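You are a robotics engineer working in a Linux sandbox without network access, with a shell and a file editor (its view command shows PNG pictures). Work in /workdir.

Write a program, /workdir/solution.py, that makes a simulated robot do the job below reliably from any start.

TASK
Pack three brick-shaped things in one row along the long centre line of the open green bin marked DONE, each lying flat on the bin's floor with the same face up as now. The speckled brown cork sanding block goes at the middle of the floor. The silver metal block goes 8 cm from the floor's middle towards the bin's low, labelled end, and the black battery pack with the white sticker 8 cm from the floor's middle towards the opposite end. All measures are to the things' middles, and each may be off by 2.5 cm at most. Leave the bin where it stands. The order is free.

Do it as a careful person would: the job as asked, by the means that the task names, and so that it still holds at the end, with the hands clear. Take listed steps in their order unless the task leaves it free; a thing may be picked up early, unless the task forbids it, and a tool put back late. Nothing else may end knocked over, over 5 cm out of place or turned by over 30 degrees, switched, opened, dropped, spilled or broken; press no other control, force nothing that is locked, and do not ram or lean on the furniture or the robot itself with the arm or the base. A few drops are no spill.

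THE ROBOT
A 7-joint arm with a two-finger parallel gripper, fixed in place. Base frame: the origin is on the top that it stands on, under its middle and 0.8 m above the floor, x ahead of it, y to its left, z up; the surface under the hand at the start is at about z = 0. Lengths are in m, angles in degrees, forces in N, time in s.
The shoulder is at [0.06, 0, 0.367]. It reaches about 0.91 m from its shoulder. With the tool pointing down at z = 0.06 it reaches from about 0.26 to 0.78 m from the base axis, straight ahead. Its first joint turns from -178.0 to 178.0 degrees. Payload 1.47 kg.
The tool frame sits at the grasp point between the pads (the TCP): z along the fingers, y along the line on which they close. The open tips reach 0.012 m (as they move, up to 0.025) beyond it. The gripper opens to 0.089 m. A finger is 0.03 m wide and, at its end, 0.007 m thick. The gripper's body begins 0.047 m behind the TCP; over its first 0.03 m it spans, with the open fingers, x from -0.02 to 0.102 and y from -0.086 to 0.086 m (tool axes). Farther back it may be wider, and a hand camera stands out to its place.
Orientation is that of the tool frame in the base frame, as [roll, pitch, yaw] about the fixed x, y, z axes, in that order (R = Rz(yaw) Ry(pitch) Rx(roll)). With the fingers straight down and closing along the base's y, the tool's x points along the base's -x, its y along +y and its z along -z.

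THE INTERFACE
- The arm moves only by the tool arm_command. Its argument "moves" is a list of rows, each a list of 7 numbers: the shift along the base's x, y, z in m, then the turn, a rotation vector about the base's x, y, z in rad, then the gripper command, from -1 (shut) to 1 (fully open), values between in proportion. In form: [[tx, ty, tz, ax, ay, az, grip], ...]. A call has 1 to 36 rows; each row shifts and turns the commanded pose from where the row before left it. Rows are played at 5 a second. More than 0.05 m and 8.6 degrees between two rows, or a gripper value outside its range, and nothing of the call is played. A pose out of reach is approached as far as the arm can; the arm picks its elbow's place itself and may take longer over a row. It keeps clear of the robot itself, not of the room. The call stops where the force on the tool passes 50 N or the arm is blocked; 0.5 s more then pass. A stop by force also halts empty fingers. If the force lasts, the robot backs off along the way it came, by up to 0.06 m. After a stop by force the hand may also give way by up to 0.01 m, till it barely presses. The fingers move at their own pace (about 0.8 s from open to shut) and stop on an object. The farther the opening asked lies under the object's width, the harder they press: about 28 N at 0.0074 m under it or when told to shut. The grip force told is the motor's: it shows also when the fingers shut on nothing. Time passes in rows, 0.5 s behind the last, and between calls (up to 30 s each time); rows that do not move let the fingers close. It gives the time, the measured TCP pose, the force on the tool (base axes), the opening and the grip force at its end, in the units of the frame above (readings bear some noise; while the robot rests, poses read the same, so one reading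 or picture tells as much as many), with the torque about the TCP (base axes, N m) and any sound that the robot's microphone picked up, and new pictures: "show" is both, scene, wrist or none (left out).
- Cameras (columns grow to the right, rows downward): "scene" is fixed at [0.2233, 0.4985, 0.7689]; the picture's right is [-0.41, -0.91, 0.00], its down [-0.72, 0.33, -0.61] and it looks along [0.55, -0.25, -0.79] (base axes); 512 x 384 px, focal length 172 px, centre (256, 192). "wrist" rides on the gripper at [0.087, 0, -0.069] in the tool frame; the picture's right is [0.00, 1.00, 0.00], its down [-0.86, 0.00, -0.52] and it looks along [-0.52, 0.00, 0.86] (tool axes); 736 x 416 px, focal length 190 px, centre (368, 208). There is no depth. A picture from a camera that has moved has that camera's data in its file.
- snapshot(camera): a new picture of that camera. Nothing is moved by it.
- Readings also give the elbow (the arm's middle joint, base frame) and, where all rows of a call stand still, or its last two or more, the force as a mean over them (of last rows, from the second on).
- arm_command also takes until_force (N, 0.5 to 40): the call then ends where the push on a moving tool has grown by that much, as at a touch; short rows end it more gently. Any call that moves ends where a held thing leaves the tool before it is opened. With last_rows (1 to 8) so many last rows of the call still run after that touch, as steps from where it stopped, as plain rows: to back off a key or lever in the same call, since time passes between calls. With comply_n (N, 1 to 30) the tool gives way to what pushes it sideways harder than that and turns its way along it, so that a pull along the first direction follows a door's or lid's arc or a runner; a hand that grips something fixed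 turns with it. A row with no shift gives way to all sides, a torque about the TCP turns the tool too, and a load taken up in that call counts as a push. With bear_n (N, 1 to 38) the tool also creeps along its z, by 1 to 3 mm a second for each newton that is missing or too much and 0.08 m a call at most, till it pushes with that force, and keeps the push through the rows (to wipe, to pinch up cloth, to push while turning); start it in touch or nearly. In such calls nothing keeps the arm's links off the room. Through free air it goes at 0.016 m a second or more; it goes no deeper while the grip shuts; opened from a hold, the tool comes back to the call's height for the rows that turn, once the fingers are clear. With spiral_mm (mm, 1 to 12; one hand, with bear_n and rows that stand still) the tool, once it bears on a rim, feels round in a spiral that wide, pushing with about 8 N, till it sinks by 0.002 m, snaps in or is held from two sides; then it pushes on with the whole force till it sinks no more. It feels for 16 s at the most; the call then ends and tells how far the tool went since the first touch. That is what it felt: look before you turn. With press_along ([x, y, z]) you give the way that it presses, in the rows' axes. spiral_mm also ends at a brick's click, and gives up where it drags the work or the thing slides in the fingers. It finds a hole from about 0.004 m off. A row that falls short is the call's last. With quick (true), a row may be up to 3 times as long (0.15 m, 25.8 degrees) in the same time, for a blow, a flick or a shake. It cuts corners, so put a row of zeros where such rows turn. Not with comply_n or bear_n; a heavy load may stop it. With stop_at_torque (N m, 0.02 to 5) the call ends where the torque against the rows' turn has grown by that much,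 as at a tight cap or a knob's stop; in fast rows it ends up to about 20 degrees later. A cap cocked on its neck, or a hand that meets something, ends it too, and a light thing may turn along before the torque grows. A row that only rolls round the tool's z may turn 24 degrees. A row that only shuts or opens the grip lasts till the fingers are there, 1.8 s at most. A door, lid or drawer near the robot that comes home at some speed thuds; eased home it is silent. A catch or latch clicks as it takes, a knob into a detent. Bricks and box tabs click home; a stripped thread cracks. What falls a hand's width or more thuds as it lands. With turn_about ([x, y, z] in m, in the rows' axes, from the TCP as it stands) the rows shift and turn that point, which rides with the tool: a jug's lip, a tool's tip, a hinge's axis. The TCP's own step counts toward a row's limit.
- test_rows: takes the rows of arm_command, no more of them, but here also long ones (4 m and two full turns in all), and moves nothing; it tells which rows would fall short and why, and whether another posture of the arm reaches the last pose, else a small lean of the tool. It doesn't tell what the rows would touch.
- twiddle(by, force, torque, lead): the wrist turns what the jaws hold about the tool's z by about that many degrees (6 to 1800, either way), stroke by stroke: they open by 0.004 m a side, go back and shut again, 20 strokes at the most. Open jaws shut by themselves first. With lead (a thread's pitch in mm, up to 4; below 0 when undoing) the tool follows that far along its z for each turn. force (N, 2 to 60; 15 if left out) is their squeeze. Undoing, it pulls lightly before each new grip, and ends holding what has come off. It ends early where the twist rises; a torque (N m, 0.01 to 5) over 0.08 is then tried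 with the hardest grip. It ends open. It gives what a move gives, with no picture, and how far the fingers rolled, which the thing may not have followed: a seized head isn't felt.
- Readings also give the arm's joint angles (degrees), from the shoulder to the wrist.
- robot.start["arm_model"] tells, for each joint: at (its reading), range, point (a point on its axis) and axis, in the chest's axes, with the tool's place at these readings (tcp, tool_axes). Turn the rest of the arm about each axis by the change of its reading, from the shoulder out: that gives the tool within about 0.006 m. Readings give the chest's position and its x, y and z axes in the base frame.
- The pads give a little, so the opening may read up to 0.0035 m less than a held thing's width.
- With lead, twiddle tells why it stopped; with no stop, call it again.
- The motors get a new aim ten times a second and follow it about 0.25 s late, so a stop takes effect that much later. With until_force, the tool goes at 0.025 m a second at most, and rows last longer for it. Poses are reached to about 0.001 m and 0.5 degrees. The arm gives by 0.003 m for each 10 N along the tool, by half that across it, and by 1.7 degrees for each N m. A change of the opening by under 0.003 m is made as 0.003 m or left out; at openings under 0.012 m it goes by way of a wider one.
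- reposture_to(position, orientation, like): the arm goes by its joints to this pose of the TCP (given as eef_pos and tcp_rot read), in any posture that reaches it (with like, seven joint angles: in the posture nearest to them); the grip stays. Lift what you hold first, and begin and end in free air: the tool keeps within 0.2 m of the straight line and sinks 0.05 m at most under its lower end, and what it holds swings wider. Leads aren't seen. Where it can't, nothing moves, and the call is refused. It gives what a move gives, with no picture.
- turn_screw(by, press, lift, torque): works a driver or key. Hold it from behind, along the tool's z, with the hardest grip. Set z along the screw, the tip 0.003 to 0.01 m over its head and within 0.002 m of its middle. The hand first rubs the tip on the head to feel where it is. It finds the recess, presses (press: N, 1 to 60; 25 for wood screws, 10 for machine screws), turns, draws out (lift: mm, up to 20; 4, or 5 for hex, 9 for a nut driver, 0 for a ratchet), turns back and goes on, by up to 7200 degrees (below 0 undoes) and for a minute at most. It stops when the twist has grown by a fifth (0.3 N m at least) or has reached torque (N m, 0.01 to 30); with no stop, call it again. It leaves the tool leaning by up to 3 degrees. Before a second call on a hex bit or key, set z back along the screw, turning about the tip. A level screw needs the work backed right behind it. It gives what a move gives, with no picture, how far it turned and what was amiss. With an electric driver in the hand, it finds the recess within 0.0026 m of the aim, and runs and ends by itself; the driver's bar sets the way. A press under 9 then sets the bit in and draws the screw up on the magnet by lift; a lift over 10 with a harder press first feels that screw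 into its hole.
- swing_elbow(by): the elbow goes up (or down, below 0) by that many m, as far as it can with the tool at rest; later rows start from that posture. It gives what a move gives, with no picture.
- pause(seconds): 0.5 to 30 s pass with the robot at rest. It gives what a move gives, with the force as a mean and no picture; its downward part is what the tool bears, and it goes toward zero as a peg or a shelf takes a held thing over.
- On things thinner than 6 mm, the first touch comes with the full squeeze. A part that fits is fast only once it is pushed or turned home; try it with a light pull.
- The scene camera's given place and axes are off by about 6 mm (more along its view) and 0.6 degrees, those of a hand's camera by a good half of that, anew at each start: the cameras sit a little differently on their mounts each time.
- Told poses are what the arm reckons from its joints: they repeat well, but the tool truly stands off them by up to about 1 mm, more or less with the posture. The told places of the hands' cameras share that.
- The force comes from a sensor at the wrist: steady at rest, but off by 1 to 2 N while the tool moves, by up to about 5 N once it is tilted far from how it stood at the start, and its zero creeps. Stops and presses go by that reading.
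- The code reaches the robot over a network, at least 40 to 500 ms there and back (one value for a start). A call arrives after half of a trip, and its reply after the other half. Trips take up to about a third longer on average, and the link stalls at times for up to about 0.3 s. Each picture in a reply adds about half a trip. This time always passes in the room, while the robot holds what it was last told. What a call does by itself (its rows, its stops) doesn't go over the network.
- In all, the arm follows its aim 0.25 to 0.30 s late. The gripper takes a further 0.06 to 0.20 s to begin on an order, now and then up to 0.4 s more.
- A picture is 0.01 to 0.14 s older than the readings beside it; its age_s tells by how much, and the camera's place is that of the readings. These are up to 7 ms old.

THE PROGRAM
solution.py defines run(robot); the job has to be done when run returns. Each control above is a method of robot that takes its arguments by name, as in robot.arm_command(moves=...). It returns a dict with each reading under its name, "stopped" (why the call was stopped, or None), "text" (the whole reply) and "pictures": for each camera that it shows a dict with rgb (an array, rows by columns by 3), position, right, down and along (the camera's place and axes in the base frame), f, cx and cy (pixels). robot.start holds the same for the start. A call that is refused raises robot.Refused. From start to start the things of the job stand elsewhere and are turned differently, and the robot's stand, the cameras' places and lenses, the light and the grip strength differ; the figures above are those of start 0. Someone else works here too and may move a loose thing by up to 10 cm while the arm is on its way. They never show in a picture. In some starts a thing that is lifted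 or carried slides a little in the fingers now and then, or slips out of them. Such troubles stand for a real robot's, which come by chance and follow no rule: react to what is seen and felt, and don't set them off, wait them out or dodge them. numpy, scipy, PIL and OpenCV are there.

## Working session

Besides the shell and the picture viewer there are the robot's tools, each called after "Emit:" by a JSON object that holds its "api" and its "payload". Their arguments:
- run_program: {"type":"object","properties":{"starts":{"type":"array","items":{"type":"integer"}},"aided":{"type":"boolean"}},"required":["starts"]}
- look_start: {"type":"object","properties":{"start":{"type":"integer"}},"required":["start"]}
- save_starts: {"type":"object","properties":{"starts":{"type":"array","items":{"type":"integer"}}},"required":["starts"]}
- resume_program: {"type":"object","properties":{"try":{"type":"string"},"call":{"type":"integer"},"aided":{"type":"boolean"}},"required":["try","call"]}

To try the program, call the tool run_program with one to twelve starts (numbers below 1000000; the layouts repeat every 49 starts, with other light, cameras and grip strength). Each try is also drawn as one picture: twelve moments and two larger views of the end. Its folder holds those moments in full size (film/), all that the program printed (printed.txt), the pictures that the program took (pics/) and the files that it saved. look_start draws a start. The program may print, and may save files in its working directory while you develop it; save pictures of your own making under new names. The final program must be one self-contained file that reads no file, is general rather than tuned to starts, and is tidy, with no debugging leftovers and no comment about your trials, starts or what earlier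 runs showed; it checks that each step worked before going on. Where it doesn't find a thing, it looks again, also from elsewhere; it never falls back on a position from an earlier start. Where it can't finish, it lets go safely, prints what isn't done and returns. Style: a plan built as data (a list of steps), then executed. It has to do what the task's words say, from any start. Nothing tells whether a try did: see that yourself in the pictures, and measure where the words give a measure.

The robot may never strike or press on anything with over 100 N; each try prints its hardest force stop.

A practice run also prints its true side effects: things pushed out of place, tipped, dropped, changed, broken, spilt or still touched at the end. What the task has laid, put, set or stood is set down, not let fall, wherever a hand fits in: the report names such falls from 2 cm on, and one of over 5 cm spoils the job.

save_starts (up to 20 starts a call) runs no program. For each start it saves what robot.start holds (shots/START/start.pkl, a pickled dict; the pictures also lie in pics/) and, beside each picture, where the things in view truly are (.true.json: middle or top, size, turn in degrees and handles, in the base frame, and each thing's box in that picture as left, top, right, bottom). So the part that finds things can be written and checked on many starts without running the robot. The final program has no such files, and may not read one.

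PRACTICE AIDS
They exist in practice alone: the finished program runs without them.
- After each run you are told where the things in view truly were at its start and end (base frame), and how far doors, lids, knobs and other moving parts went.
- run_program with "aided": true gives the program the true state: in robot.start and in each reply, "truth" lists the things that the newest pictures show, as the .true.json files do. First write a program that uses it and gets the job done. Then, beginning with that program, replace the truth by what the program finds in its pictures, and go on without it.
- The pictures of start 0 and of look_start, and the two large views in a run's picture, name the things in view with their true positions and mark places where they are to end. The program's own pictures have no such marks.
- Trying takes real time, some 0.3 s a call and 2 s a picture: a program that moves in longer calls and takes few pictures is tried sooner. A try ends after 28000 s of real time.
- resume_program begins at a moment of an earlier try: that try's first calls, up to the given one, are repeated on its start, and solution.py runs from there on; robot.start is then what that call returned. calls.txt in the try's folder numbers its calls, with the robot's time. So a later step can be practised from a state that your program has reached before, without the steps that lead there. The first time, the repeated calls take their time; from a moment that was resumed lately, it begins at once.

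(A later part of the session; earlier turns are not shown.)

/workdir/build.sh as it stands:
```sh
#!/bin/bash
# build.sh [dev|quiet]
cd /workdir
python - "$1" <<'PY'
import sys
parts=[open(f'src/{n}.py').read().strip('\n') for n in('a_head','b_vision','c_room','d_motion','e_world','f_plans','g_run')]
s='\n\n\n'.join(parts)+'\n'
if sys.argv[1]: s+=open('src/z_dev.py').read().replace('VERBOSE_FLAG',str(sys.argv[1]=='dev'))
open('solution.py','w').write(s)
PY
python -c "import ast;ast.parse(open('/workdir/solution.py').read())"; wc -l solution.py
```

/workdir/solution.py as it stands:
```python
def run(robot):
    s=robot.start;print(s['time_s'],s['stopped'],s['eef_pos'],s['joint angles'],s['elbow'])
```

```bash
cd /workdir; cat src/f_plans.py
```

```text
# ---------------------------------------------------------------- plans

HOVER = 0.07  # how far back along its axis the tool stops for a last look
RELEASE = 0.012  # how much wider than a thing the fingers open to let it go
CLEAR_OF_RIM = BIN_HEIGHT + 0.03
LIFT = 0.03  # how high a thing is lifted off, and from how high it is lowered by feel
SPARES, TIGHT_SPARES = (0.016, 0.03), (0.008, 0.016)  # how much wider than a thing the fingers open to take it
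NO_GATE = 4.0  # the cost of bringing a thing in over a high wall


@dataclass
class Plan:
    """A list of steps, each the name of a method of Packer and its arguments."""
    cost: float = np.inf
    steps: list = field(default_factory=list)


def cheapest(plans):
    return min([Plan(), *(plan for plan in plans if plan.cost < IMPOSSIBLE)], key=lambda plan: plan.cost)


def lowest(costs):
    return np.unravel_index(np.argmin(costs), costs.shape)


def turning(tool, tools):
    """A small cost for turning the tool from where it is."""
    return 0.1 * np.linalg.norm((tools - tool)[..., :3, :3], axis=(-2, -1))


def viewpoints(world, spot, extent, earlier=()):
    """Tool poses from which the hand camera sees a spot well and anew, with their costs."""
    lean, sway, spin, distance = grid(range(-45, 46, 15), (-20, 0, 20), range(-135, 136, 27), (0, 0.06, 0.12, 0.2)).T
    tools = from_polar(polar_place(spot)[0], 0, 0, lean, sway, spin)
    rays = (tools @ frame(pitch=-0.7 * CAMERA_SLANT))[:, :3, 2]
    eyes = spot - rays * (0.14 + 0.75 * extent + distance)[:, None]
    tools[:, :3, 3] = eyes - tools[:, :3, :3] @ HAND_CAMERA
    around = spot + extent / 3 * grid((-1, 0, 1), (-1, 0, 1), (0,))
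    hidden = np.min([box.ray_length(eyes[:, None], around - eyes[:, None]) for box in world.screens()
                     if box.distance(spot) > 0], 0) < 0.97
    costs = 8 * hidden.mean(1) + 4 * (1 + rays[:, 2]) + 5 * distance + (sway / 40) ** 2
    for tool in earlier:
        costs += 4 * np.exp(-np.sum((rays - unit(spot - placed(tool, HAND_CAMERA[None]))) ** 2, -1) / 0.4 ** 2)
    return tools, costs + pinch(tools[:, 2, 3], 0.07, 0.13)


@dataclass
class Grips:
    """Ways to grip a thing across one of its widths: tool poses in the thing's frame, and their costs."""
    width: float
    opening: float
    poses: np.ndarray
    costs: np.ndarray

    def only(self, index):
        return Grips(self.width, self.opening, self.poses[index], self.costs[index])

    def best(self, extra_costs, count, prospects=0):
        order = np.argsort(self.costs + extra_costs + prospects)[:count]
        return Grips(self.width, self.opening, self.poses[order], (self.costs + extra_costs)[order])


def can_span(width):
    return width < FULL_OPENING - 0.012


def grips_on(thing, leans, rolls, offsets, heights, spares=SPARES):
    """Grips across each width that the fingers span. A lean keeps the pads flat on the thing; a roll doesn't."""
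    box, face = as_lying(thing)
    size = box.size
    heights = [*heights, size[2] - 0.028] if size[2] > 0.036 else heights
    for turn, width, length in ((0, size[1], size[0]), (90, size[0], size[1])):
        if not can_span(width):
            continue
        side, lean, roll, offset, height = grid((0, 180), leans, rolls, offsets, heights).T
        along = offset * max(length / 2 - 0.01, 0.012)
        poses = frame(yaw=turn + side) @ frame(along, roll=roll, pitch=lean) @ TURNED_DOWN
        poses = backed(poses, tip_reach(width) - 0.006)
        spheres = hand_spheres(width)
        poses[:, 2, 3] += height + 0.004 - size[2] / 2 - placed(poses, spheres[:10, :3])[..., 2].min(1)
        points = placed(poses, spheres[:, :3])
        depth = size[2] / 2 + 0.003 - np.sort(points[:, :10, 2].reshape(-1, 5, 2), 1)[:, :3].mean(1).max(1)
        palm = Box(np.eye(4), size).distance(points[:, FINGER_SPHERES:]) - spheres[FINGER_SPHERES:, 3]
        costs = (2 * pinch(depth, 0.005, 0.016) + 30 * np.maximum(depth - 0.028, 0) + pinch(palm.min(1), 0.004, 0.01)
                 + pinch(height, 0.002, 0.007) + (lean / 45) ** 2 + np.abs(roll) / 7 + 2 * offset ** 2)
        for opening in sorted({min(width + spare, FULL_OPENING) for spare in spares}):
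            grips = Grips(width, opening, inverse(face) @ poses, costs + pinch(opening - width, 0.007, 0.028))
            yield grips.only(costs < IMPOSSIBLE)


def pushed(box, tools, shift, count, friction=0.4):
    """The box's poses as the shut fingers move on from each of these poses by the shift, count times."""
    spheres = hand_spheres(0)[:TIP_SPHERES]
    poses, each = np.repeat(box.pose[None], len(tools), 0), np.arange(len(tools))
    gyration = 0.27 * np.hypot(*box.size[:2])
    for index in range(1, count + 1):
        points = placed(inverse(poses) @ shifted(tools, index * shift), spheres[:, :3])
        nearest = np.clip(points, -box.size / 2, box.size / 2)
        depths = spheres[:, 3] - np.linalg.norm(nearest - points, axis=-1)
        deepest = each, np.argmax(depths, 1)
        normal = unit((nearest - points)[deepest] * [1, 1, 0])
        tangent, lever = np.cross(UP, normal), np.cross(UP, nearest[deepest]) / gyration
        move = turned(inverse(poses), shift[:, None])[:, 0]
        sticking = move - lever * (dot(lever, move) / (1 + dot(lever, lever)))[:, None]
        slant = np.clip(dot(sticking, tangent) / np.maximum(dot(sticking, normal), 1e-9), -friction, friction)
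        force = normal + tangent * slant[:, None]
        force *= (np.maximum(depths[deepest], 0) / np.maximum(1 + dot(lever, normal) * dot(lever, force), 0.5))[:, None]
        poses = poses @ frame(force[:, 0], force[:, 1], yaw=np.degrees(dot(lever, force) / gyration))
        yield poses


@dataclass
class Goals:
    """Poses at which a thing may be set down, their costs, and the poses from which it is carried to them."""
    poses: np.ndarray
    costs: np.ndarray
    gates: np.ndarray = None

    def prospects(self, grips):
        """For each grip, the least cost of a goal at which the fingers point downwards."""
        downwards = grips.poses[:, :3, 2] @ self.poses[:, 2, :3].T < -0.5
        return np.where(downwards, self.costs, IMPOSSIBLE)


class Planner:
    """Plans the next handling of one thing."""

    def __init__(self, world, thing, tool, tight=False):
        self.world, self.thing, self.tool, self.inside = world, thing, tool, world.in_bin(place_of(thing.pose))
        self.room = Room(world, thing, TIGHT_MARGIN if tight else MARGIN)
        self.spares = TIGHT_SPARES if tight else SPARES
        self.box, self.face = as_lying(thing)

    @cached_property
    def slots(self):
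        """The thing at its place in the bin; from outside it comes in over the low end."""
        thing = self.thing
        x, y, yaw = grid((0, -0.005, 0.005, -0.01, 0.01, -0.015, 0.015), (0, -0.009, 0.009), range(0, 360, 90)).T
        poses = self.world.bin.pose @ frame(thing.slot + x, y, BIN_FLOOR + thing.size[2] / 2, yaw=yaw)
        along_row = thing.size[(yaw // 90 % 2).astype(int)]
        costs = (np.hypot(x, y) / 0.012) ** 2 + np.abs(y) * 30 + IMPOSSIBLE * (np.hypot(x, y) > 0.016)
        costs += self.room.load_strain(thing, poses) + 3 * (along_row > 0.08)
        if thing.slot:  # the fingers need room beside the middle thing
            costs += pinch(np.abs(thing.slot + x) - along_row / 2, 0.052, 0.064)
        gates = self.world.bin.pose @ frame(-(BIN_LENGTH + along_row) / 2 - 0.035, 0, 0.04 + thing.size[2] / 2, yaw=yaw)
        free = costs < IMPOSSIBLE
        return Goals(poses[free], costs[free], None if self.inside else gates[free])

    def turns_left(self, poses):
        """How often the thing has to be set down on another face till it lies the right way up.

        A top that faces away from the robot adds a part of a turn, as the hand has to come from that side.
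        """
        on_side = 1 if can_span(self.thing.size[0]) else 2
        turns = np.array([0, 2, on_side, on_side, 1, 1])[face_of(poses)]
        facing_away = dot(poses[..., :3, 2], unit((place_of(poses) - SHOULDER) * [1, 1, 0]))
        return turns + 0.4 * (turns > 0) * np.maximum(facing_away, 0)

    def asides(self):
        """The thing on free mat nearby, on each of its faces."""
        steps, origin, bench = np.arange(-7, 8) * 0.05, self.thing.pose, self.world.bench
        spots = place_of(origin) * [1, 1, 0] + grid(steps, steps, (0,))
        room = np.minimum.reduce([self.room.gap(spots[:, None] + 0.03 * UP, 0), chart_value(bench.inside, spots),
                                  chart_value(bench.clutter_gap, spots)])
        bearing, radius = polar_place(spots)
        costs = (pinch(room, 0.06, 0.14) + IMPOSSIBLE * self.world.in_bin(spots) + self.room.wall(spots[:, None], 0.12)
                 + np.linalg.norm(spots - place_of(origin), axis=1)
                 + ((radius - 0.48) / 0.2) ** 2 + pinch(180 - np.abs(bearing), 65, 110))
        poses = np.vstack([resting_poses(self.thing, spot, np.arange(0, 360, 30) + yaw_of(origin))
                           for spot in spots[np.argsort(costs)[:2]]])
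        return Goals(poses, 10 * self.turns_left(poses) + self.room.load_strain(self.thing, poses, 0.04))

    def gate_costs(self, grip_poses, gates, width):
        return self.room.strain(gates @ grip_poses, width, 0.03) + self.room.load_strain(self.thing, gates, 0.03)

    def setting_costs(self, grips, goals):
        """For each grip and goal, the cost of lowering the thing there and letting go."""
        tools, prospects = goals.poses @ grips.poses[:, None], goals.prospects(grips)
        strains = np.zeros(tools.shape[:2])
        for height in (0, 0.025, 0.05, CLEAR_OF_RIM):
            left = np.maximum(strains, prospects) < IMPOSSIBLE
            strain = self.room.strain(shifted(tools[left], height * UP), grips.width + RELEASE)
            strains[left] = np.maximum(strains[left], strain)
        if goals.gates is not None:
            gates, same = np.unique(goals.gates, axis=0, return_inverse=True)
            strains += np.minimum(self.gate_costs(grips.poses[:, None], gates, grips.width), NO_GATE)[:, same.ravel()]
        return strains + prospects

    def taking_costs(self, grips, poses, lifted, backs=(0, 0.02, 0.045, HOVER)):
        """For each pose of the thing and each grip, the cost of reaching in and, if so asked, lifting it out."""
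        tools = backed(poses[..., None, :, :] @ grips.poses, backs)
        closing = np.vstack([hand_spheres(gap)[:TIP_SPHERES] for gap in np.linspace(grips.width, grips.opening, 3)[:2]])
        caught = self.room.gap(placed(tools[..., 0, :, :], closing[:, :3]), closing[:, 3]) < 0.001
        costs = self.room.strain(tools, grips.opening).max(-1) + IMPOSSIBLE * caught
        if lifted:
            costs += self.room.load_strain(self.thing, tools @ inverse(grips.poses)[:, None], 0.005, -0.005).max(-1)
        return costs

    def reach_in(self, grips, index):
        """The steps that take hold of the thing with one of the grips."""
        tool = self.thing.pose @ grips.poses[index]
        return [("travel", backed(tool, HOVER), grips.opening, tool),
                ("confirm", self.thing),
                ("advance", tool),
                ("grip", self.thing, grips.width)]

    def pick(self, goals):
        """Lifts the thing in a grip in which it can also be set down at one of the goals."""
        plans = []
        leans, offsets, heights = (0, -10, 10, -20, 20, -35, 35, -45, 45, -55, 55), (-0.5, 0, 0.5), (0.004, 0.008)
        if self.turns_left(self.thing.pose):
            offsets, heights = (-0.8, -0.4, 0, 0.4, 0.8), (*heights, self.box.size[2] - 0.014)
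        for grips in grips_on(self.thing, leans, (-7, 0, 7), offsets, heights, self.spares):
            costs = self.taking_costs(grips, self.thing.pose, True) + turning(self.tool, self.thing.pose @ grips.poses)
            grips = grips.best(costs, 80, goals.prospects(grips).min(1, initial=IMPOSSIBLE))
            costs = grips.costs + self.setting_costs(grips, goals).min(1, initial=IMPOSSIBLE)
            plans.append(Plan(costs.min(), self.reach_in(grips, np.argmin(costs)) + [("lift", self.thing)]))
        return cheapest(plans)

    def deliver(self, grip, width, goals, landmark=None):
        """Carries the held thing to the best of the goals and sets it down there."""
        costs = self.setting_costs(Grips(width, width, grip[None], np.zeros(1)), goals)[0]
        if costs.min(initial=IMPOSSIBLE) >= IMPOSSIBLE:
            return Plan()
        index = np.argmin(costs + turning(self.tool, goals.poses @ grip))
        tool = goals.poses[index] @ grip
        over = shifted(tool, LIFT * UP)
        steps = [("confirm", landmark)] if landmark else []
        steps += [("travel", over, None, tool), ("lower", goals.poses[index]), ("let_go",)]
        if goals.gates is not None:
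            gate = goals.gates[index] @ grip
            direct, *by_gate = (self.room.route(*ends, width, self.thing, grip)[0]
                                for ends in ((self.tool, over), (self.tool, gate), (gate, over)))
            if sum(by_gate) + self.gate_costs(grip, goals.gates[index], width) < direct + 3:
                steps.insert(0, ("travel", gate))
        return Plan(costs[index], steps)

    @cached_property
    def later_grips(self):
        """Grips to judge a place by: those that serve for the bin, and leaning ones that serve for a drag."""
        sets = []
        for grips in grips_on(self.thing, (-20, 0, 20), (0,), (0,), (0.007,)):
            if grips.opening >= min(grips.width + 0.02, FULL_OPENING):
                sets.append(grips.best(np.minimum(self.setting_costs(grips, self.slots).min(1), 14), 6))
        grips = list(grips_on(self.thing, (-50, -25, 25, 50), (0,), (-0.8, 0.8), (0.005,)))[1]
        return sets + [grips.best(10, 16)]

    def awkwardness(self, poses):
        """What it would cost to pack the thing from these poses; finite even where that can't be done yet."""
        costs = np.min([(self.taking_costs(grips, poses, True, (0, HOVER)) + grips.costs).min(-1)
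                        for grips in self.later_grips], 0)
        costs = np.minimum(costs, 25) + 4 * np.log1p(np.maximum(costs - IMPOSSIBLE, 0))
        return costs + self.room.load_strain(self.thing, poses, 0.03, 0)

    def outlook(self, poses):
        """The cost of shifting the thing to these poses; in the bin, only a clear gain is worth that."""
        costs = self.awkwardness(np.vstack([self.thing.pose[None], poses]))
        return costs[1:] + IMPOSSIBLE * (self.inside & (costs[1:] > costs[0] - 0.5))

    def drag(self):
        """Grips the thing where that is possible and draws it over the mat to a better place."""
        thing, share = self.thing, np.linspace(0, 1, 7)
        headings = np.radians(range(0, 360, 30))
        heading, distance, turn = grid(headings, (0.04, 0.09, 0.15), (-60, -30, 0, 30, 60)).T[..., None]
        ways = frame(distance * share * np.cos(heading), distance * share * np.sin(heading)) @ (
            self.box.pose @ frame(yaw=turn * share) @ self.face)
        costs = (self.room.load_strain(thing, ways[:, 1:], 0.012, 0).max(1) + self.outlook(ways[:, -1])
                 + 5 * distance[:, 0] + np.abs(turn[:, 0]) / 120)
        ways, costs = ways[np.argsort(costs)[:70]], np.sort(costs)[:70]
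        plans = []
        rolls, offsets = (-15, -8, 0, 8, 15), (-0.95, -0.5, 0, 0.5, 0.95)
        for grips in grips_on(thing, range(-60, 61, 10), rolls, offsets, (0.003, 0.007), self.spares):
            grips = grips.best(self.taking_costs(grips, thing.pose, False), 14)
            if grips.costs[0] >= IMPOSSIBLE:
                continue
            tools = ways[:, None] @ grips.poses[:, None]
            totals = costs[:, None] + grips.costs / 2 + np.maximum(
                self.room.strain(tools[:, :, 1:], grips.width).max(-1),
                self.room.strain(backed(tools[:, :, -1], (0, 0.03, HOVER)), grips.width + RELEASE).max(-1)) / 2
            totals[totals > IMPOSSIBLE / 2 - 1] = np.inf
            way, index = lowest(totals)
            path = [*shifted(tools[way, index], 0.002 * UP), tools[way, index, -1]]
            plans.append(Plan(totals.min() + 3, self.reach_in(grips, index) + [
                ("slide", path, thing, ways[way, -1]), ("let_go",)]))
        return cheapest(plans)

    def push_starts(self):
        """Poses of the shut fingers beside the thing, each with the direction into its nearest side."""
        box, spheres = self.box, hand_spheres(0)
        side, along, gap, height, lean, spin = grid(
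            range(4), (-0.8, -0.4, 0, 0.4, 0.8), (0.011, 0.016, 0.023, 0.034), (0.005, 0.014),
            (-45, -25, 0, 25, 38, 50), (-90, 0, 90, 180)).T
        depth, breadth = box.size[side.astype(int) % 2] / 2, box.size[1 - side.astype(int) % 2] / 2
        beside = box.pose @ frame(yaw=90 * side) @ frame(depth + gap, along * breadth)
        tools = from_polar(yaw_of(beside) if self.inside else polar_place(place_of(box.pose))[0], 0, 0, lean, 0, spin)
        tools[:, :3, 3] = place_of(beside)
        tools = backed(tools, tip_reach(0) - 0.003)
        tools[:, 2, 3] += height + 0.004 - placed(tools, spheres[:10, :3])[..., 2].min(1)
        costs = self.room.strain(backed(tools, (0, HOVER)), 0).max(-1) + (lean / 60) ** 2
        points = placed(backed(tools, (0, 0.015, 0.03)), spheres[:, :3])
        costs += pinch((box.distance(points) - spheres[:, 3]).min((1, 2)), 0.75 * self.room.least, 0.007)
        keep = (costs < IMPOSSIBLE) & (height < box.size[2] - 0.012)
        return tools[keep], yaw_of(beside[keep]) + 180, costs[keep]

    def push(self):
        """Nudges the thing with the shut fingers, where no grip reaches it."""
        tools, inward, costs = self.push_starts()
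        if not len(tools):
            return Plan()
        index, slant = grid(range(len(tools)), (-50, -25, 0, 25, 50)).T
        tools, costs, stride = tools[index.astype(int)], costs[index.astype(int)], 0.0025
        shift = stride * frame(yaw=inward[index.astype(int)] + slant)[:, :3, 0]
        plans, in_the_way = [], np.zeros(len(tools))
        for count, poses in enumerate(pushed(self.box, tools, shift, 48), 1):
            if count % 8:
                continue
            ends, headings, poses = shifted(tools, count * shift), yaw_of(poses), poses @ self.face
            in_the_way = np.maximum(in_the_way, self.room.strain(backed(ends, (0, HOVER)), 0).max(-1)
                                    + self.room.load_strain(self.thing, poses, 0.012, 0))
            free = np.flatnonzero(in_the_way < IMPOSSIBLE)
            if not len(free):
                break
            outcomes = np.round(np.c_[poses[free, :2, 3] / 0.01, headings[free] / 10])
            _, first, same = np.unique(outcomes, axis=0, return_index=True, return_inverse=True)
            totals = (costs + in_the_way)[free] / 2 + self.outlook(poses[free[first]])[same.ravel()]
            best = free[np.argmin(totals)]
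            plans.append(Plan(totals.min() + 5 + 10 * count * stride, [
                ("travel", backed(tools[best], HOVER), 0.0, tools[best]),
                ("confirm", self.thing),
                ("advance", tools[best]),
                ("slide", [ends[best], shifted(ends[best], -2 * shift[best])], self.thing, poses[best]),
                ("let_go",)]))
        return cheapest(plans)

    def is_worth_shifting(self):
        """Whether the thing lies flat on a face, and has to be turned over or could be set in its place."""
        return self.box.pose[2, 2] > 0.99 and (self.turns_left(self.thing.pose) or any(
            self.setting_costs(grips, self.slots).min(initial=IMPOSSIBLE) < IMPOSSIBLE
            for grips in grips_on(self.thing, (-20, 0, 20), (0,), (-0.5, 0, 0.5), (0.008,))))

    def picks(self):
        """A pick for the bin; failing that, one that takes the thing out of the bin or turns it over."""
        plan, turns_left = self.pick(self.slots), self.turns_left(self.thing.pose)
        if plan.steps or not (self.inside or turns_left):
            return plan
        asides = self.asides()
        asides.costs[self.turns_left(asides.poses) > turns_left + (0.5 if self.inside else -0.1)] = IMPOSSIBLE
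        return self.pick(asides)

    def next_handling(self):
        """A pick if there is an easy one; else the best way to a pose that allows one."""
        plans, awkward = [self.picks()], self.inside or self.turns_left(self.thing.pose)
        for plan, good_enough in ((self.drag, 10), (self.push, 18)):
            if cheapest(plans).cost > (IMPOSSIBLE if awkward else good_enough) and self.is_worth_shifting():
                plans.append(plan())
        return cheapest(plans)
```

```bash
cd /workdir; cat src/g_run.py src/z_dev.py; cat fz3.py
```

```text
# ---------------------------------------------------------------- doing it

ALLOWED_ERROR, AIMED_ERROR = 0.025, 0.019
MAX_ROWS, MAX_HANDLINGS, MAX_DELIVERIES = 36, 30, 4


class Setback(Exception):
    """A step didn't work out, so the handling has to be planned anew."""


class NotFound(Exception):
    """The search for a thing has come to nothing."""


class Arm:
    """Moves the tool through poses and keeps the latest readings."""

    def __init__(self, robot):
        self.robot, self.opening = robot, FULL_OPENING
        self.take(robot.start)

    def take(self, reply):
        self.tool = frame(*reply["eef_pos"], *reply["tcp_rot"])
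        self.width = reply["gripper_width"]
        self.joints, self.elbow = np.array(reply["joint angles"]), np.array(reply["elbow"])
        return reply["stopped"]

    def call(self, control, **arguments):
        """Uses one of the robot's controls; returns why it stopped early or was refused, if so."""
        try:
            return self.take(control(**arguments))
        except self.robot.Refused as refusal:
            return str(refusal)

    def rows(self, poses, stride, degrees):
        """The rows that lead through the poses, none longer than the stride or the angle."""
        rows, grip = [], float(np.clip(2 * self.opening / FULL_OPENING - 1, -1, 1))
        for last, pose in zip([self.tool, *poses], poses):
            shift, turn = place_of(pose) - place_of(last), Rotation.from_matrix((pose @ inverse(last))[:3, :3])
            count = 1 + int(max(np.linalg.norm(shift) / stride, np.degrees(turn.magnitude()) / degrees))
            rows += [[*(shift / count).tolist(), *(turn.as_rotvec() / count).tolist(), grip]] * count
        return rows

    def reaches(self, poses):
        """Asks the robot whether it could go through these poses."""
        kept = np.unique(np.linspace(0, len(poses) - 1, MAX_ROWS).round().astype(int))
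        try:
            return "fall short" not in self.robot.test_rows(moves=self.rows([poses[i] for i in kept], 4, 180))["text"]
        except self.robot.Refused:
            return False

    def move(self, poses, stride=0.04, **options):
        """Moves through the poses; returns why the arm stopped early, if it did."""
        rows = self.rows(poses, stride, 8)
        for first in range(0, len(rows), MAX_ROWS):
            stopped = self.call(self.robot.arm_command, moves=rows[first:first + MAX_ROWS], **options)
            if stopped:
                return stopped

    def swing(self, tool):
        """Goes by the joints to this pose, with the elbow up."""
        angles = Rotation.from_matrix(tool[:3, :3]).as_euler("xyz", degrees=True)
        return self.call(self.robot.reposture_to, position=place_of(tool).tolist(), orientation=angles.tolist(),
                         like=posture(tool)[0].tolist())

    def raise_elbow(self, bench):
        """Brings the elbow back up, where the plans take it to be; sooner if it leans towards a near wall."""
        drift, wall_gap = self.elbow - posture(self.tool)[1], bench.wall_offset - self.elbow @ bench.wall_normal
        if np.linalg.norm(drift) > 0.08 or wall_gap < 0.3 and drift @ bench.wall_normal > 0.03:
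            return self.call(self.robot.swing_elbow, by=0.3)

    def open_to(self, opening):
        if abs(opening - self.opening) > 1e-4:
            self.opening = opening
            self.move([self.tool])

    def off_posture(self, degrees):
        return np.abs(self.joints - posture(self.tool)[0])[:3].max() > degrees

    def off_pose(self, tool):
        return np.linalg.norm((self.tool - tool)[:3] * [0.05, 0.05, 0.05, 1]) > 0.005

    def picture(self, camera):
        return self.robot.snapshot(camera=camera)["pictures"][camera]


class Packer:
    """Carries out the steps; each one checks its own outcome and raises Setback if that is wrong."""

    def __init__(self, robot):
        self.robot, self.arm, self.world = robot, Arm(robot), World()
        self.held = self.grip_pose = self.grip_width = None
        self.askew = False  # the held thing didn't come to rest as its grip promised
        self.deliveries = 0  # how often the hand has set out to lay the held thing down
        self.tight = False  # the running handling could only be planned with tight margins
        self.way_out = None  # direction and height by which the hand leaves a tight place
        self.correction = np.eye(4)  # what the last look changed about the running plan's poses
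        self.mount_errors = []

    def carry_out(self, steps):
        try:
            for action, *arguments in steps:
                getattr(self, action)(*arguments)
        finally:
            self.correction = np.eye(4)

    # looking

    def hand_view(self, picture):
        view = View(picture, (self.arm.tool, self.arm.width))
        if len(self.mount_errors) < 7 and self.held is None:
            self.mount_errors.append(mount_error(view))
        view.correct(np.median(self.mount_errors, 0))
        return view

    def observe(self):
        """Lets the hand come to rest, and takes in its camera's picture."""
        self.check_grip(self.arm.call(self.robot.pause, seconds=0.5))
        view = self.hand_view(self.arm.picture("wrist"))
        if self.held:
            self.held.pose = self.arm.tool @ inverse(self.grip_pose)
        self.world.update(view, self.held)
        return view

    def survey(self):
        pictures = self.robot.start["pictures"]
        self.world.update(View(pictures["scene"]))
        self.world.update(self.hand_view(pictures["wrist"]))

    def look_at(self, spot, extent, earlier):
        """Takes a view of the spot, from elsewhere than the earlier tool poses; None if there is no way to one."""
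        arm, room = self.arm, Room(self.world)
        for _ in range(4):
            tools, costs = viewpoints(self.world, spot, extent, earlier)
            costs += room.strain(tools, FULL_OPENING, 0.05) + turning(arm.tool, tools)
            swings = costs + room.swing_strain(arm.joints, tools, arm.opening)
            by_joints = arm.off_posture(20) and swings.min() < costs.min() + 5
            if costs.min() >= IMPOSSIBLE:
                break
            earlier.append(tools[np.argmin(swings if by_joints else costs)])
            try:
                if by_joints:
                    self.swing(earlier[-1])
                self.travel(earlier[-1], FULL_OPENING)
                return self.observe()
            except Setback as setback:
                print(f"Going for a look: {setback}.")

    def examine(self, thing, earlier):
        """Looks at the thing from near, and from several sides if it may have tumbled."""
        views, thing.doubt, thing.support = [], max(thing.doubt, 2 * CONFIRMED), 0
        for _ in range(4 if thing.disturbed else 1):
            view = self.look_at(place_of(thing.pose), thing.size[0], earlier)
            views += [view] if view else []
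            if thing.disturbed and len(views) > 1:
                self.world.seek_tumbled(thing, views[-3:])
                if thing.doubt <= CONFIRMED:
                    return

    def locate(self, thing):
        """Finds the thing's pose anew; if it isn't where it was, searches the bench for it."""
        world, earlier = self.world, []
        world.bench.searched[:] = False
        if thing.pose is not None:
            thing.last_seen = place_of(thing.pose)
        for _ in range(24):
            if thing.pose is None:
                world.update(View(self.arm.picture("scene")))
            if thing.pose is None:
                spot, extent = world.next_to_search(thing, place_of(self.arm.tool))
                if spot is None:
                    break
                self.look_at(spot, extent, earlier)
            else:
                spot = place_of(thing.pose)
                self.examine(thing, earlier)
                if thing.doubt <= CONFIRMED:
                    return
            if thing.support == 0:
                world.bench.searched |= np.linalg.norm(CHART - spot[:2], axis=-1) < 0.06
                thing.pose, thing.doubt = None, np.inf
        raise NotFound(f"the {thing.name} wasn't found")

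    def confirm(self, thing):
        """A last look before the hand goes in; small changes correct the plan, large ones end it."""
        before, corners = thing.pose, CORNERS * thing.size
        self.observe()
        if thing.doubt > CONFIRMED or np.abs(placed(thing.pose, corners) - placed(before, corners)).max() > 0.007:
            raise Setback(f"the {thing.name} isn't where it was")
        self.correction = thing.pose @ inverse(before)

    def check_grip(self, stopped):
        """Notices a held thing that has left the fingers; it is then expected under the hand."""
        if self.held and (self.arm.width < self.grip_width - 0.007 or "left the tool" in str(stopped)):
            thing, self.held = self.held, None
            pose = self.arm.tool @ inverse(self.grip_pose)
            thing.pose = frame(*self.world.resting_at(thing, place_of(pose)), yaw=yaw_of(pose))
            thing.doubt, thing.support, thing.disturbed = 0.05, 0, True
            self.way_out = self.way_out or (UP, max(self.arm.tool[2, 3], CLEAR_OF_RIM))
            raise Setback(f"the {thing.name} slipped out of the fingers")

    # moving

    def arrive(self, stopped, tool):
        """Checks that a move has ended at this pose, with the load still in the hand."""
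        self.check_grip(stopped)
        if stopped or self.arm.off_pose(tool):
            self.world.failed.append(tool)
            raise Setback((stopped or "the arm fell short").split(";")[0])

    def swing(self, goal):
        self.arrive(self.arm.swing(goal), goal)

    def unwind(self, room):
        """Brings the arm back to the posture that the plans take it to have, in place or a little higher."""
        arm = self.arm
        goals = shifted(arm.tool, np.arange(0, 0.16, 0.03)[:, None] * UP)
        costs = room.swing_strain(arm.joints, goals, arm.width, self.held, self.grip_pose)
        if arm.off_posture(20) and costs.min() < IMPOSSIBLE:
            self.check_grip(arm.swing(goals[np.argmin(costs)]))
            if not arm.off_posture(20):
                raise Setback("the arm had to change its posture")

    def travel(self, goal, opening=None, beyond=None):
        """Goes through free air to the goal, provided that the arm also reaches the pose beyond it."""
        arm, room = self.arm, Room(self.world, without=self.held)
        goal, beyond = self.correction @ goal, self.correction @ (goal if beyond is None else beyond)
        opening = arm.opening if opening is None else opening
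        cost, route = room.route(arm.tool, goal, max(opening, arm.width), self.held, self.grip_pose)
        if cost == np.inf or not self.follow(route, opening, beyond):
            if self.held is None and room.swing_strain(arm.joints, goal, max(opening, arm.width)) < IMPOSSIBLE:
                self.swing(goal)
            else:
                self.unwind(room)
            if arm.off_pose(goal) or not self.follow(np.array([goal, goal]), opening, beyond):
                self.arrive("there is no way to that pose", beyond)

    def follow(self, route, opening, beyond):
        """Goes along the route in legs, with the elbow kept up; False at a leg that the arm can't take."""
        turns = np.degrees(Rotation.from_matrix((route[1:] @ inverse(route[:-1]))[:, :3, :3]).magnitude())
        arm, swept = self.arm, np.cumsum(np.maximum(np.abs(np.diff(polar_place(place_of(route))[0])), 0.8 * turns))
        legs = np.split(route[1:], np.flatnonzero(np.diff(swept // (swept[-1] / (1 + swept[-1] // 50) + 1))) + 1)
        for leg in legs:
            self.check_grip(arm.raise_elbow(self.world.bench))
            if not arm.reaches([*leg, beyond] if leg is legs[-1] else leg):
                return False
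            arm.opening = opening
            self.arrive(arm.move(leg), leg[-1])
        return True

    def advance(self, tool):
        """Goes in along the tool's axis, slowly and only till it touches anything."""
        tool = self.correction @ tool
        self.way_out = (-tool[:3, 2], self.arm.tool[2, 3])
        self.arrive(self.arm.move([backed(tool, HOVER)]) or self.arm.move([tool], until_force=5), tool)

    def grip(self, thing, width):
        self.grip_width = width
        self.arm.open_to(width - 0.015)
        if not -0.006 < self.arm.width - width < 0.008:
            thing.disturbed = True
            raise Setback(f"the fingers didn't get hold of the {thing.name}")

    def lift(self, thing):
        """Lifts the thing off; if the hand is held back, the thing is to be put straight down again."""
        self.held, self.grip_pose = thing, inverse(thing.pose) @ self.arm.tool
        self.askew, self.deliveries = False, np.inf
        thing.set_down, thing.disturbed = False, face_of(thing.pose) > 0
        (direction, _), self.way_out = self.way_out, None
        goal = shifted(self.arm.tool, direction * LIFT / direction[2])
        self.arrive(self.arm.move([goal], 0.015), goal)
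        thing.pose, self.deliveries = self.arm.tool @ inverse(self.grip_pose), 0

    def slide(self, path, thing, outcome):
        """Drags or pushes the thing along the path, towards the expected outcome."""
        path = self.correction @ np.array(path)
        thing.pose, thing.doubt, thing.disturbed = self.correction @ outcome, 0.05, True
        self.arrive(self.arm.move(path, until_force=14), path[-1])

    def lower(self, pose):
        """Lowers the held thing to this pose till it is felt to rest."""
        pose = self.correction @ pose
        tool = pose @ self.grip_pose
        self.way_out = (UP, self.arm.tool[2, 3])
        stopped = self.arm.move([shifted(tool, -0.012 * UP)], 0.003, until_force=3)
        self.check_grip(stopped)
        self.askew = self.arm.tool[2, 3] > tool[2, 3] + 0.014
        if not stopped or self.askew and self.world.in_bin(place_of(pose)):
            self.askew = True
            raise Setback(f"the {self.held.name} didn't come to rest where it should")
        thing, self.held, self.way_out = self.held, None, (UP, tool[2, 3] + CLEAR_OF_RIM)
        thing.pose, thing.set_down = pose, True
        thing.disturbed = thing.disturbed or self.askew or face_of(pose) > 0

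    def let_go(self):
        """Opens the fingers just enough, and takes the hand away."""
        if self.grip_width is not None:
            self.arm.open_to(min(max(self.grip_width, self.arm.width) + RELEASE, FULL_OPENING))
        self.grip_width = None
        self.back_out()

    def back_out(self):
        (direction, height), self.way_out = self.way_out, None
        goal = shifted(self.arm.tool, direction * max(height - self.arm.tool[2, 3], 0) / direction[2])
        self.arrive(self.arm.move([goal], 0.015), goal)

    def recover(self):
        """Gets the hand out of a tight place after a setback."""
        if self.way_out is not None:
            self.carry_out([("back_out",) if self.held else ("let_go",)])
        if self.held:
            self.held.pose = self.arm.tool @ inverse(self.grip_pose)

    def put_down_here(self):
        """The last resort for a held thing: straight down till it rests, then let go."""
        thing, height = self.held, self.arm.tool[2, 3]
        self.check_grip(self.arm.move([shifted(self.arm.tool, -height * UP)], 0.004, until_force=3))
        self.held, self.way_out = None, (UP, max(height, CLEAR_OF_RIM))
        thing.pose, thing.doubt, thing.disturbed = self.arm.tool @ inverse(self.grip_pose), 0.05, True
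        self.let_go()

    # the job

    def is_packed(self, thing, error=AIMED_ERROR):
        return thing.set_down and thing is not self.held and self.world.slot_error(thing) < error

    def delivery(self):
        """Where the held thing goes: to its place if that can be done, else onto free mat, else straight down."""
        planner = Planner(self.world, self.held, self.arm.tool, self.tight)
        hold, plan = (self.grip_pose, self.grip_width), Plan()
        self.deliveries += 1
        if self.deliveries <= MAX_DELIVERIES and self.world.bin.doubt <= CONFIRMED and not self.askew:
            plan = planner.deliver(*hold, planner.slots, self.world.bin)
        if self.deliveries <= 2 * MAX_DELIVERIES and not plan.steps:
            plan = planner.deliver(*hold, planner.asides())
        return plan if plan.steps else Plan(0, [("put_down_here",)])

    def next_plan(self, thing):
        """The next steps for the thing, planned from a fresh look unless it is in the hand."""
        world = self.world
        if self.held:
            return self.delivery()
        if world.bin.doubt > CONFIRMED:
            self.locate(world.bin)
        self.locate(thing)
        if self.is_packed(thing) or world.bin.doubt > CONFIRMED:
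            return Plan(0)
        plan = Planner(world, thing, self.arm.tool).next_handling()
        self.tight = not plan.steps
        return Planner(world, thing, self.arm.tool, tight=True).next_handling() if self.tight else plan

    def pack(self, thing):
        """Plans and carries out handlings till the thing is seen in its place, or nothing more can be tried."""
        self.world.failed.clear()
        for attempt in itertools.count():
            try:
                self.recover()
                if attempt >= MAX_HANDLINGS and self.held is None:
                    return
                plan = self.next_plan(thing)
                if self.is_packed(thing) or plan.cost == np.inf:
                    return
                self.carry_out(plan.steps)
            except Setback as setback:
                print(f"Packing the {thing.name}: {setback}; planning anew.")
            except NotFound as missing:
                print(f"Packing the {thing.name}: {missing}.")
                return

    def inspect(self):
        """A look at the whole bin from above."""
        if self.world.bin.pose is not None:
            self.look_at(place_of(self.world.bin.pose), BIN_LENGTH, [])

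    def put_right(self):
        """Packs whatever the inspection didn't show in its place."""
        left = [thing for thing in self.world.bricks if not self.is_packed(thing)]
        self.carry_out([("pack", thing) for thing in left] + [("inspect",)] * bool(left))

    def report(self):
        undone = [thing.name for thing in self.world.bricks if not self.is_packed(thing, ALLOWED_ERROR)]
        print("Not done: " + ", ".join(f"the {name} isn't in its place" for name in undone) + "." if undone
              else "All three things lie in their places in the bin.")


def run(robot):
    packer = Packer(robot)
    battery, cork, silver = packer.world.bricks
    plan = [
        ("survey",),
        ("inspect",),
        ("pack", battery),
        ("pack", cork),
        ("pack", silver),
        ("inspect",),
        ("put_right",),
        ("put_right",),
        ("report",),
    ]
    packer.carry_out(plan)


# ======== DEV LOGGING (not part of the final program) ========
import time as _time
np.set_printoptions(suppress=True, precision=3, linewidth=200)
_NAMES = {'cork sanding block': ('sanding block', 0), 'silver block': ('hinge block', 0), 'battery pack': ('battery pack', 90), 'bin': ('parts bin', 90)}
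_S = {'truth': {}, 't': 0, 'n': 0}
_VERBOSE = VERBOSE_FLAG
import builtins as _b
def print(*a, **k):
    with open('log.txt', 'a') as f: _b.print(*a, file=f)
    if str(a[0]).startswith(('Not done', 'CRASH')): _b.print(*a)
_run = run
def run(robot):
    import traceback
    try: _run(robot)
    except Exception:
        print(traceback.format_exc()); print('CRASH', traceback.format_exc()[-200:])


def _wrap_method(cls, name, before=None, after=None):
    old = getattr(cls, name)
    def new(self, *a, **k):
        if before: before(self, *a, **k)
        r = old(self, *a, **k)
        if after: after(self, r, *a, **k)
        return r
    setattr(cls, name, new)


def _pic(self, camera):
    r = self.robot.snapshot(camera=camera)
    _S['truth'] = {t['name']: t for t in r.get('truth', [])}
    _S['n'] += 1
    import json
    with open('views.jsonl', 'a') as f: f.write(json.dumps({'n': _S['n'], 'cam': camera, 'tool': self.tool.tolist(), 'w': self.width, 'truth': _S['truth'], 'pos': list(map(float, r['pictures'][camera]['position'])), 'held': bool(self.opening < self.width - 0.003)}) + '\n')
    return r['pictures'][camera]
Arm.picture = _pic


def _take(self, r, reply):
    _S['t'] = reply['time_s']; _S['reply'] = reply
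    if 'bench' in _S:
        g = _S['bench'].wall_offset - self.elbow @ _S['bench'].wall_normal
        if g < .25: print('      WALLGAP %.3f' % g, 't%.0f' % _S['t'], np.round(self.joints - posture(self.tool)[0]))
    if reply['stopped']: print('      stop:', reply['stopped'].replace('the force on the tool changed by as much as was ask', 'TOUCH' + ' ' * 60)[:50].strip(), reply['eef_pos'], 'F', reply['force'], 'w', reply['gripper_width'])
_wrap_method(Arm, 'take', after=_take)


def _upd(self, r, view, held=None):
    _S['bench'] = self.bench
    o = '    pic%d %s' % (_S['n'], 'W' if view.hand else 'S')
    for th in self.things:
        n, dy = _NAMES[th.name]
        if th.pose is None: o += ' | %s --' % th.name[:3]; continue
        o += ' | %s d%.0f s%.2f' % (th.name[:3], min(th.doubt * 1000, 99), th.support)
        if n in _S['truth']:
            T = _S['truth'][n]; e = (place_of(th.pose) - T['centre']) * 1000
            o += ' e(%.0f,%.0f%s)%.0f' % (e[0], e[1], '' if th.is_bin else ',%.0f' % e[2], wrap(yaw_of(th.pose) - T['yaw'] - dy, 360 if th.is_bin else 180))
            if T['tilt'] > 1: o += ' TILT%.0f' % T['tilt']
        elif not _S['truth']: o += ' (%.3f,%.3f)' % tuple(place_of(th.pose)[:2])
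    if _VERBOSE: print(o)
_wrap_method(World, 'update', after=_upd)
_wrap_method(Packer, 'travel', after=lambda s, r, g, *a: _VERBOSE and print('  t%.0f at' % _S['t'], np.round(to_polar(g), 2), 'dq', np.round(s.arm.joints - posture(s.arm.tool)[0])))
_wrap_method(Packer, 'swing', after=lambda s, r, g: _VERBOSE and print('  t%.0f swung' % _S['t']))
_wrap_method(Packer, 'grip', after=lambda s, r, th, w: _VERBOSE and print('  grip w %.4f of %.3f' % (s.arm.width, w), _S['reply']['finger_force'], 'F', _S['reply']['force']))
_wrap_method(Packer, 'lower', after=lambda s, r, pose: print('  rest dz %.1f' % (1000 * (s.arm.tool - pose @ s.grip_pose)[2, 3])))
_wrap_method(Arm, 'raise_elbow', before=lambda s, b: _S.update(e=(np.linalg.norm(s.elbow - posture(s.tool)[1]), _S['t'], s.tool)), after=lambda s, r, b: _VERBOSE and _S['t'] > _S['e'][1] and print('    elbow %.2f -> %.2f in %.1fs, tool moved %.1f' % (_S['e'][0], np.linalg.norm(s.elbow - posture(s.tool)[1]), _S['t'] - _S['e'][1], 1000 * np.linalg.norm(place_of(s.tool - _S['e'][2]))), 'dq', np.round(s.joints - posture(s.tool)[0])))
def _tum(s, r, th, views):
    n, dy = _NAMES[th.name]; T = _S['truth'].get(n)
    print('    tumbled fit', th.name[:3], 'd%.0f s%.2f' % (th.doubt * 1000, th.support), 'face', face_of(th.pose), 'tilt %.0f' % np.degrees(np.arccos(min(th.pose[2, 2], 1))), *(('e', np.round((place_of(th.pose) - T['centre']) * 1000), 'true tilt', T['tilt']) if T else ()))
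_wrap_method(World, 'seek_tumbled', after=_tum)
def _plan(s, p, th):
    ks = [x[0] for x in p.steps]
    kind = 'pick' if 'lift' in ks else 'deliver' if 'lower' in ks else 'down' if 'put_down_here' in ks else 'drag' if 'grip' in ks else 'push' if ks else 'err %.4f' % s.world.slot_error(th)
    x = ''
    if 'advance' in ks: x = np.round(to_polar(p.steps[2][1]), 2)
    if 'lower' in ks:
        rel = inverse(s.world.bin.pose) @ p.steps[ks.index('lower')][1]; x = '%s yaw %.0f face %d %s' % (np.round(rel[:2, 3] * 1000), yaw_of(rel), face_of(rel), 'gate' if ks.count('travel') > 1 else 'over')
    if 'slide' in ks:
        o = p.steps[ks.index('slide')][3]; x = '%s move %s %.0f' % (x, np.round(place_of(o - th.pose)[:2], 3), wrap(yaw_of(o) - yaw_of(th.pose)))
    print('t%.0f PLAN' % _S['t'], th.name[:6], '%.1f' % p.cost, kind, x)
_wrap_method(Packer, 'next_plan', after=_plan)
_wrap_method(Arm, 'reaches', after=lambda s, r, poses: r or print('      test_rows:', s.robot.test_rows(moves=s.rows([poses[i] for i in np.unique(np.linspace(0, len(poses) - 1, MAX_ROWS).round().astype(int))], 4, 180))['text'][:300], len(poses)))
# fuzz: a person moves a thing by up to 10 cm. fz3.py seed count [plate]
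src=open('fz.py').read();args=sys_argv=__import__('sys').argv;mode=args[3] if len(args)>3 else '';only=args[4:];del args[3:]
exec(src[:src.index("for n in range(int(sys.argv[2]))")])
flat=Box(frame(0,.045,0),(.28,.35,1));cache={};n=0
import copy
while n<int(sys.argv[2]):
    s=int(rng.integers(49));k=int(rng.integers(3));a,r,y=rng.random(3)
    T=truth(s);name=names[make_bricks()[k].name][0]
    if name not in T: continue
    off=(.04+.06*r)*np.array([np.cos(a*6.283),np.sin(a*6.283),0])
    if mode=='plate' and flat.distance(np.array(T[name]['centre'])+off)>.015: continue
    if s not in cache: cache[s]=world(s)
    W,tool=copy.deepcopy(cache[s]);th=W.bricks[k]
    if any(o.pose is None for o in W.things): continue
    pose=shifted(th.pose,off)@frame(yaw=(y-.5)*30);pts=placed(pose,grid(*[np.linspace(-.5,.5,7)]*3)*th.size)
    R=Room(W,without=th)
    if R.gap(pts,0)<.008 or W.in_bin(place_of(pose)) or chart_value(W.bench.inside,place_of(pose))<.04 or chart_value(W.bench.clutter_gap,pts).min()<.005: continue
    for o in W.bricks[:k]: o.pose=W.bin.pose@frame(o.slot*1.06,0,.004+o.size[2]/2,yaw=90)
    n+=1
    if only and str(n) not in only: continue
    if only: sys.argv.append('v')
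    th.pose=pose;t0=time.time();res=handle(W,th,tool);out.append(res)
    if 'ok' not in res or mode=='plate' or only: print(n,s,th.name[:3],place_of(pose)[:2],round(wrap(yaw_of(pose),180)),'R%.2f'%polar_place(place_of(pose))[1],'plate %.0f/%.0f'%(1000*flat.distance(place_of(pose)),1000*flat.distance(pts).max()),res,'%.0fs'%(time.time()-t0),flush=True)
print(sum('ok' in r for r in out),'of',len(out))
```

```bash
cd /workdir; ./build.sh dev; awk 'length>120' src/[a-g]_*.py | head; cat fz.py; cat lg.sh; cat res.py
```

```text
1825 solution.py
# fuzz: things fallen into the bin. fz.py seed count
exec(open('tp.py').read().split("if __name__")[0])
rng=np.random.default_rng(int(sys.argv[1]));out=[]
def handle(W,th,tool):
    log=''
    for k in range(7):
        P=Planner(W,th,tool);p=P.next_handling()
        if not p.steps: P=Planner(W,th,tool,True);p=P.next_handling();log+=' T'
        if not p.steps: return log+' NOPLAN'
        ks=[x[0] for x in p.steps];t=p.steps[2][1]
        if len(sys.argv)>3 and k<3: rel=inverse(W.bin.pose)@P.box.pose;b,r=polar_place(place_of(th.pose));print('   ',np.round(rel[:2,3]*1000),round(yaw_of(rel)),'polar %.0f %.2f yaw %.0f'%(b,r,wrap(yaw_of(P.box.pose)-b,180)),P.box.size,'cost %.1f'%p.cost,np.round(to_polar(t),2),'awk %.1f'%P.awkwardness(th.pose[None])[0])
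        if 'lift' in ks:
            grip=inverse(th.pose)@t;w=p.steps[3][2];P.tool=shifted(t,-t[:3,2]*LIFT/-t[2,2])
            P=Planner(W,th,P.tool);g=P.slots;g.gates=None;q=P.deliver(grip,w,g)
            ok=bool(q.steps);q=q if ok else P.deliver(grip,w,P.asides())
            if P.room.route(P.tool,q.steps[0][1],w,th,grip)[0]==np.inf: return log+' NOROUTE'
            if ok: return log+' pick%.0f ok'%p.cost
            th.pose=q.steps[-2][1];log+=' aside%.0f>%d'%(p.cost,face_of(th.pose))
        else: th.pose=[x for x in p.steps if x[0]=='slide'][0][3];log+=' drag' if 'grip' in ks else ' push'
    return log+' LOOP'
for n in range(int(sys.argv[2])):
    s=int(rng.integers(49));k=int(rng.integers(3));face=int(rng.choice([0,0,0,1,2,2,4]));u=rng.random(3*400).reshape(-1,3)
    W,tool=world(s);th=W.bricks[k]
    for o in W.bricks[:k]: o.pose=W.bin.pose@frame(o.slot*1.06,0,.004+o.size[2]/2,yaw=90)
    R=Room(W,without=th);ok=False
    for a,b,c in u:
        yaw=90+(c-.5)*50;pose=W.bin.pose@resting_poses(th,np.array([-.12+a*(th.slot+.13),(b-.5)*.12,.004]),np.array([yaw]))[face]
        pts=placed(pose,grid(*[np.linspace(-.5,.5,7)]*3)*th.size)
        if R.gap(pts,0)>.001: ok=True;break
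    if not ok: continue
    if len(sys.argv)>3 and str(n) not in sys.argv[3:]: continue
    th.pose=pose;rel=inverse(W.bin.pose)@pose;t0=time.time()
    r=handle(W,th,tool);out.append(r)
    if 'ok' not in r or len(sys.argv)>3: print(n,s,th.name[:3],'face',face,np.round(rel[:2,3]*1000),round(yaw),'gap %.0f'%(1000*R.gap(pts,0)),r,'%.0fs'%(time.time()-t0),flush=True)
print(sum('ok' in r for r in out),'of',len(out))
#!/bin/bash
# lg.sh run : compact logs
for d in runs/$1*; do echo "== ${d#runs/}"; grep -v "^    pic\| at \[\|TOUCH\|grip w\|swung\|elbow\|rest dz -\?[0-2]\.\|All three" $d/log.txt | sed 's/Packing the //; s/; planning anew.//; s/cork sanding block/cork/g; s/battery pack/battery/g; s/silver block/silver/g; s/  */ /g' | cut -c1-${2:-130}; done
# res.py run-prefix : outcome from the last truths of aided runs
import json,sys,glob,numpy as np
for d in sorted(r for a in sys.argv[1:] for r in glob.glob(f'runs/{a}*')):
    first={};last={}
    for l in open(d+'/views.jsonl'):
        for n,t in json.loads(l)['truth'].items(): first.setdefault(n,t);last[n]=t
    b=last['parts bin'];a=np.radians(b['yaw']+90);u=np.array([np.cos(a),np.sin(a)]);o=''
    for n,s in(('battery pack',.08),('sanding block',0),('hinge block',-.08)):
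        t=last.get(n);o+=' %s %s'%(n[:3],'?' if t is None else '%.0f%s'%(1000*np.linalg.norm(np.array(t['centre'][:2])-b['centre'][:2]-s*u),' TILT%d'%t['tilt'] if t['tilt']>1 else ''))
    m=1000*np.linalg.norm(np.array(b['centre'])-first['parts bin']['centre'])
    print(d[5:],o,'BIN MOVED %.0f'%m if m>1.5 else '')
```

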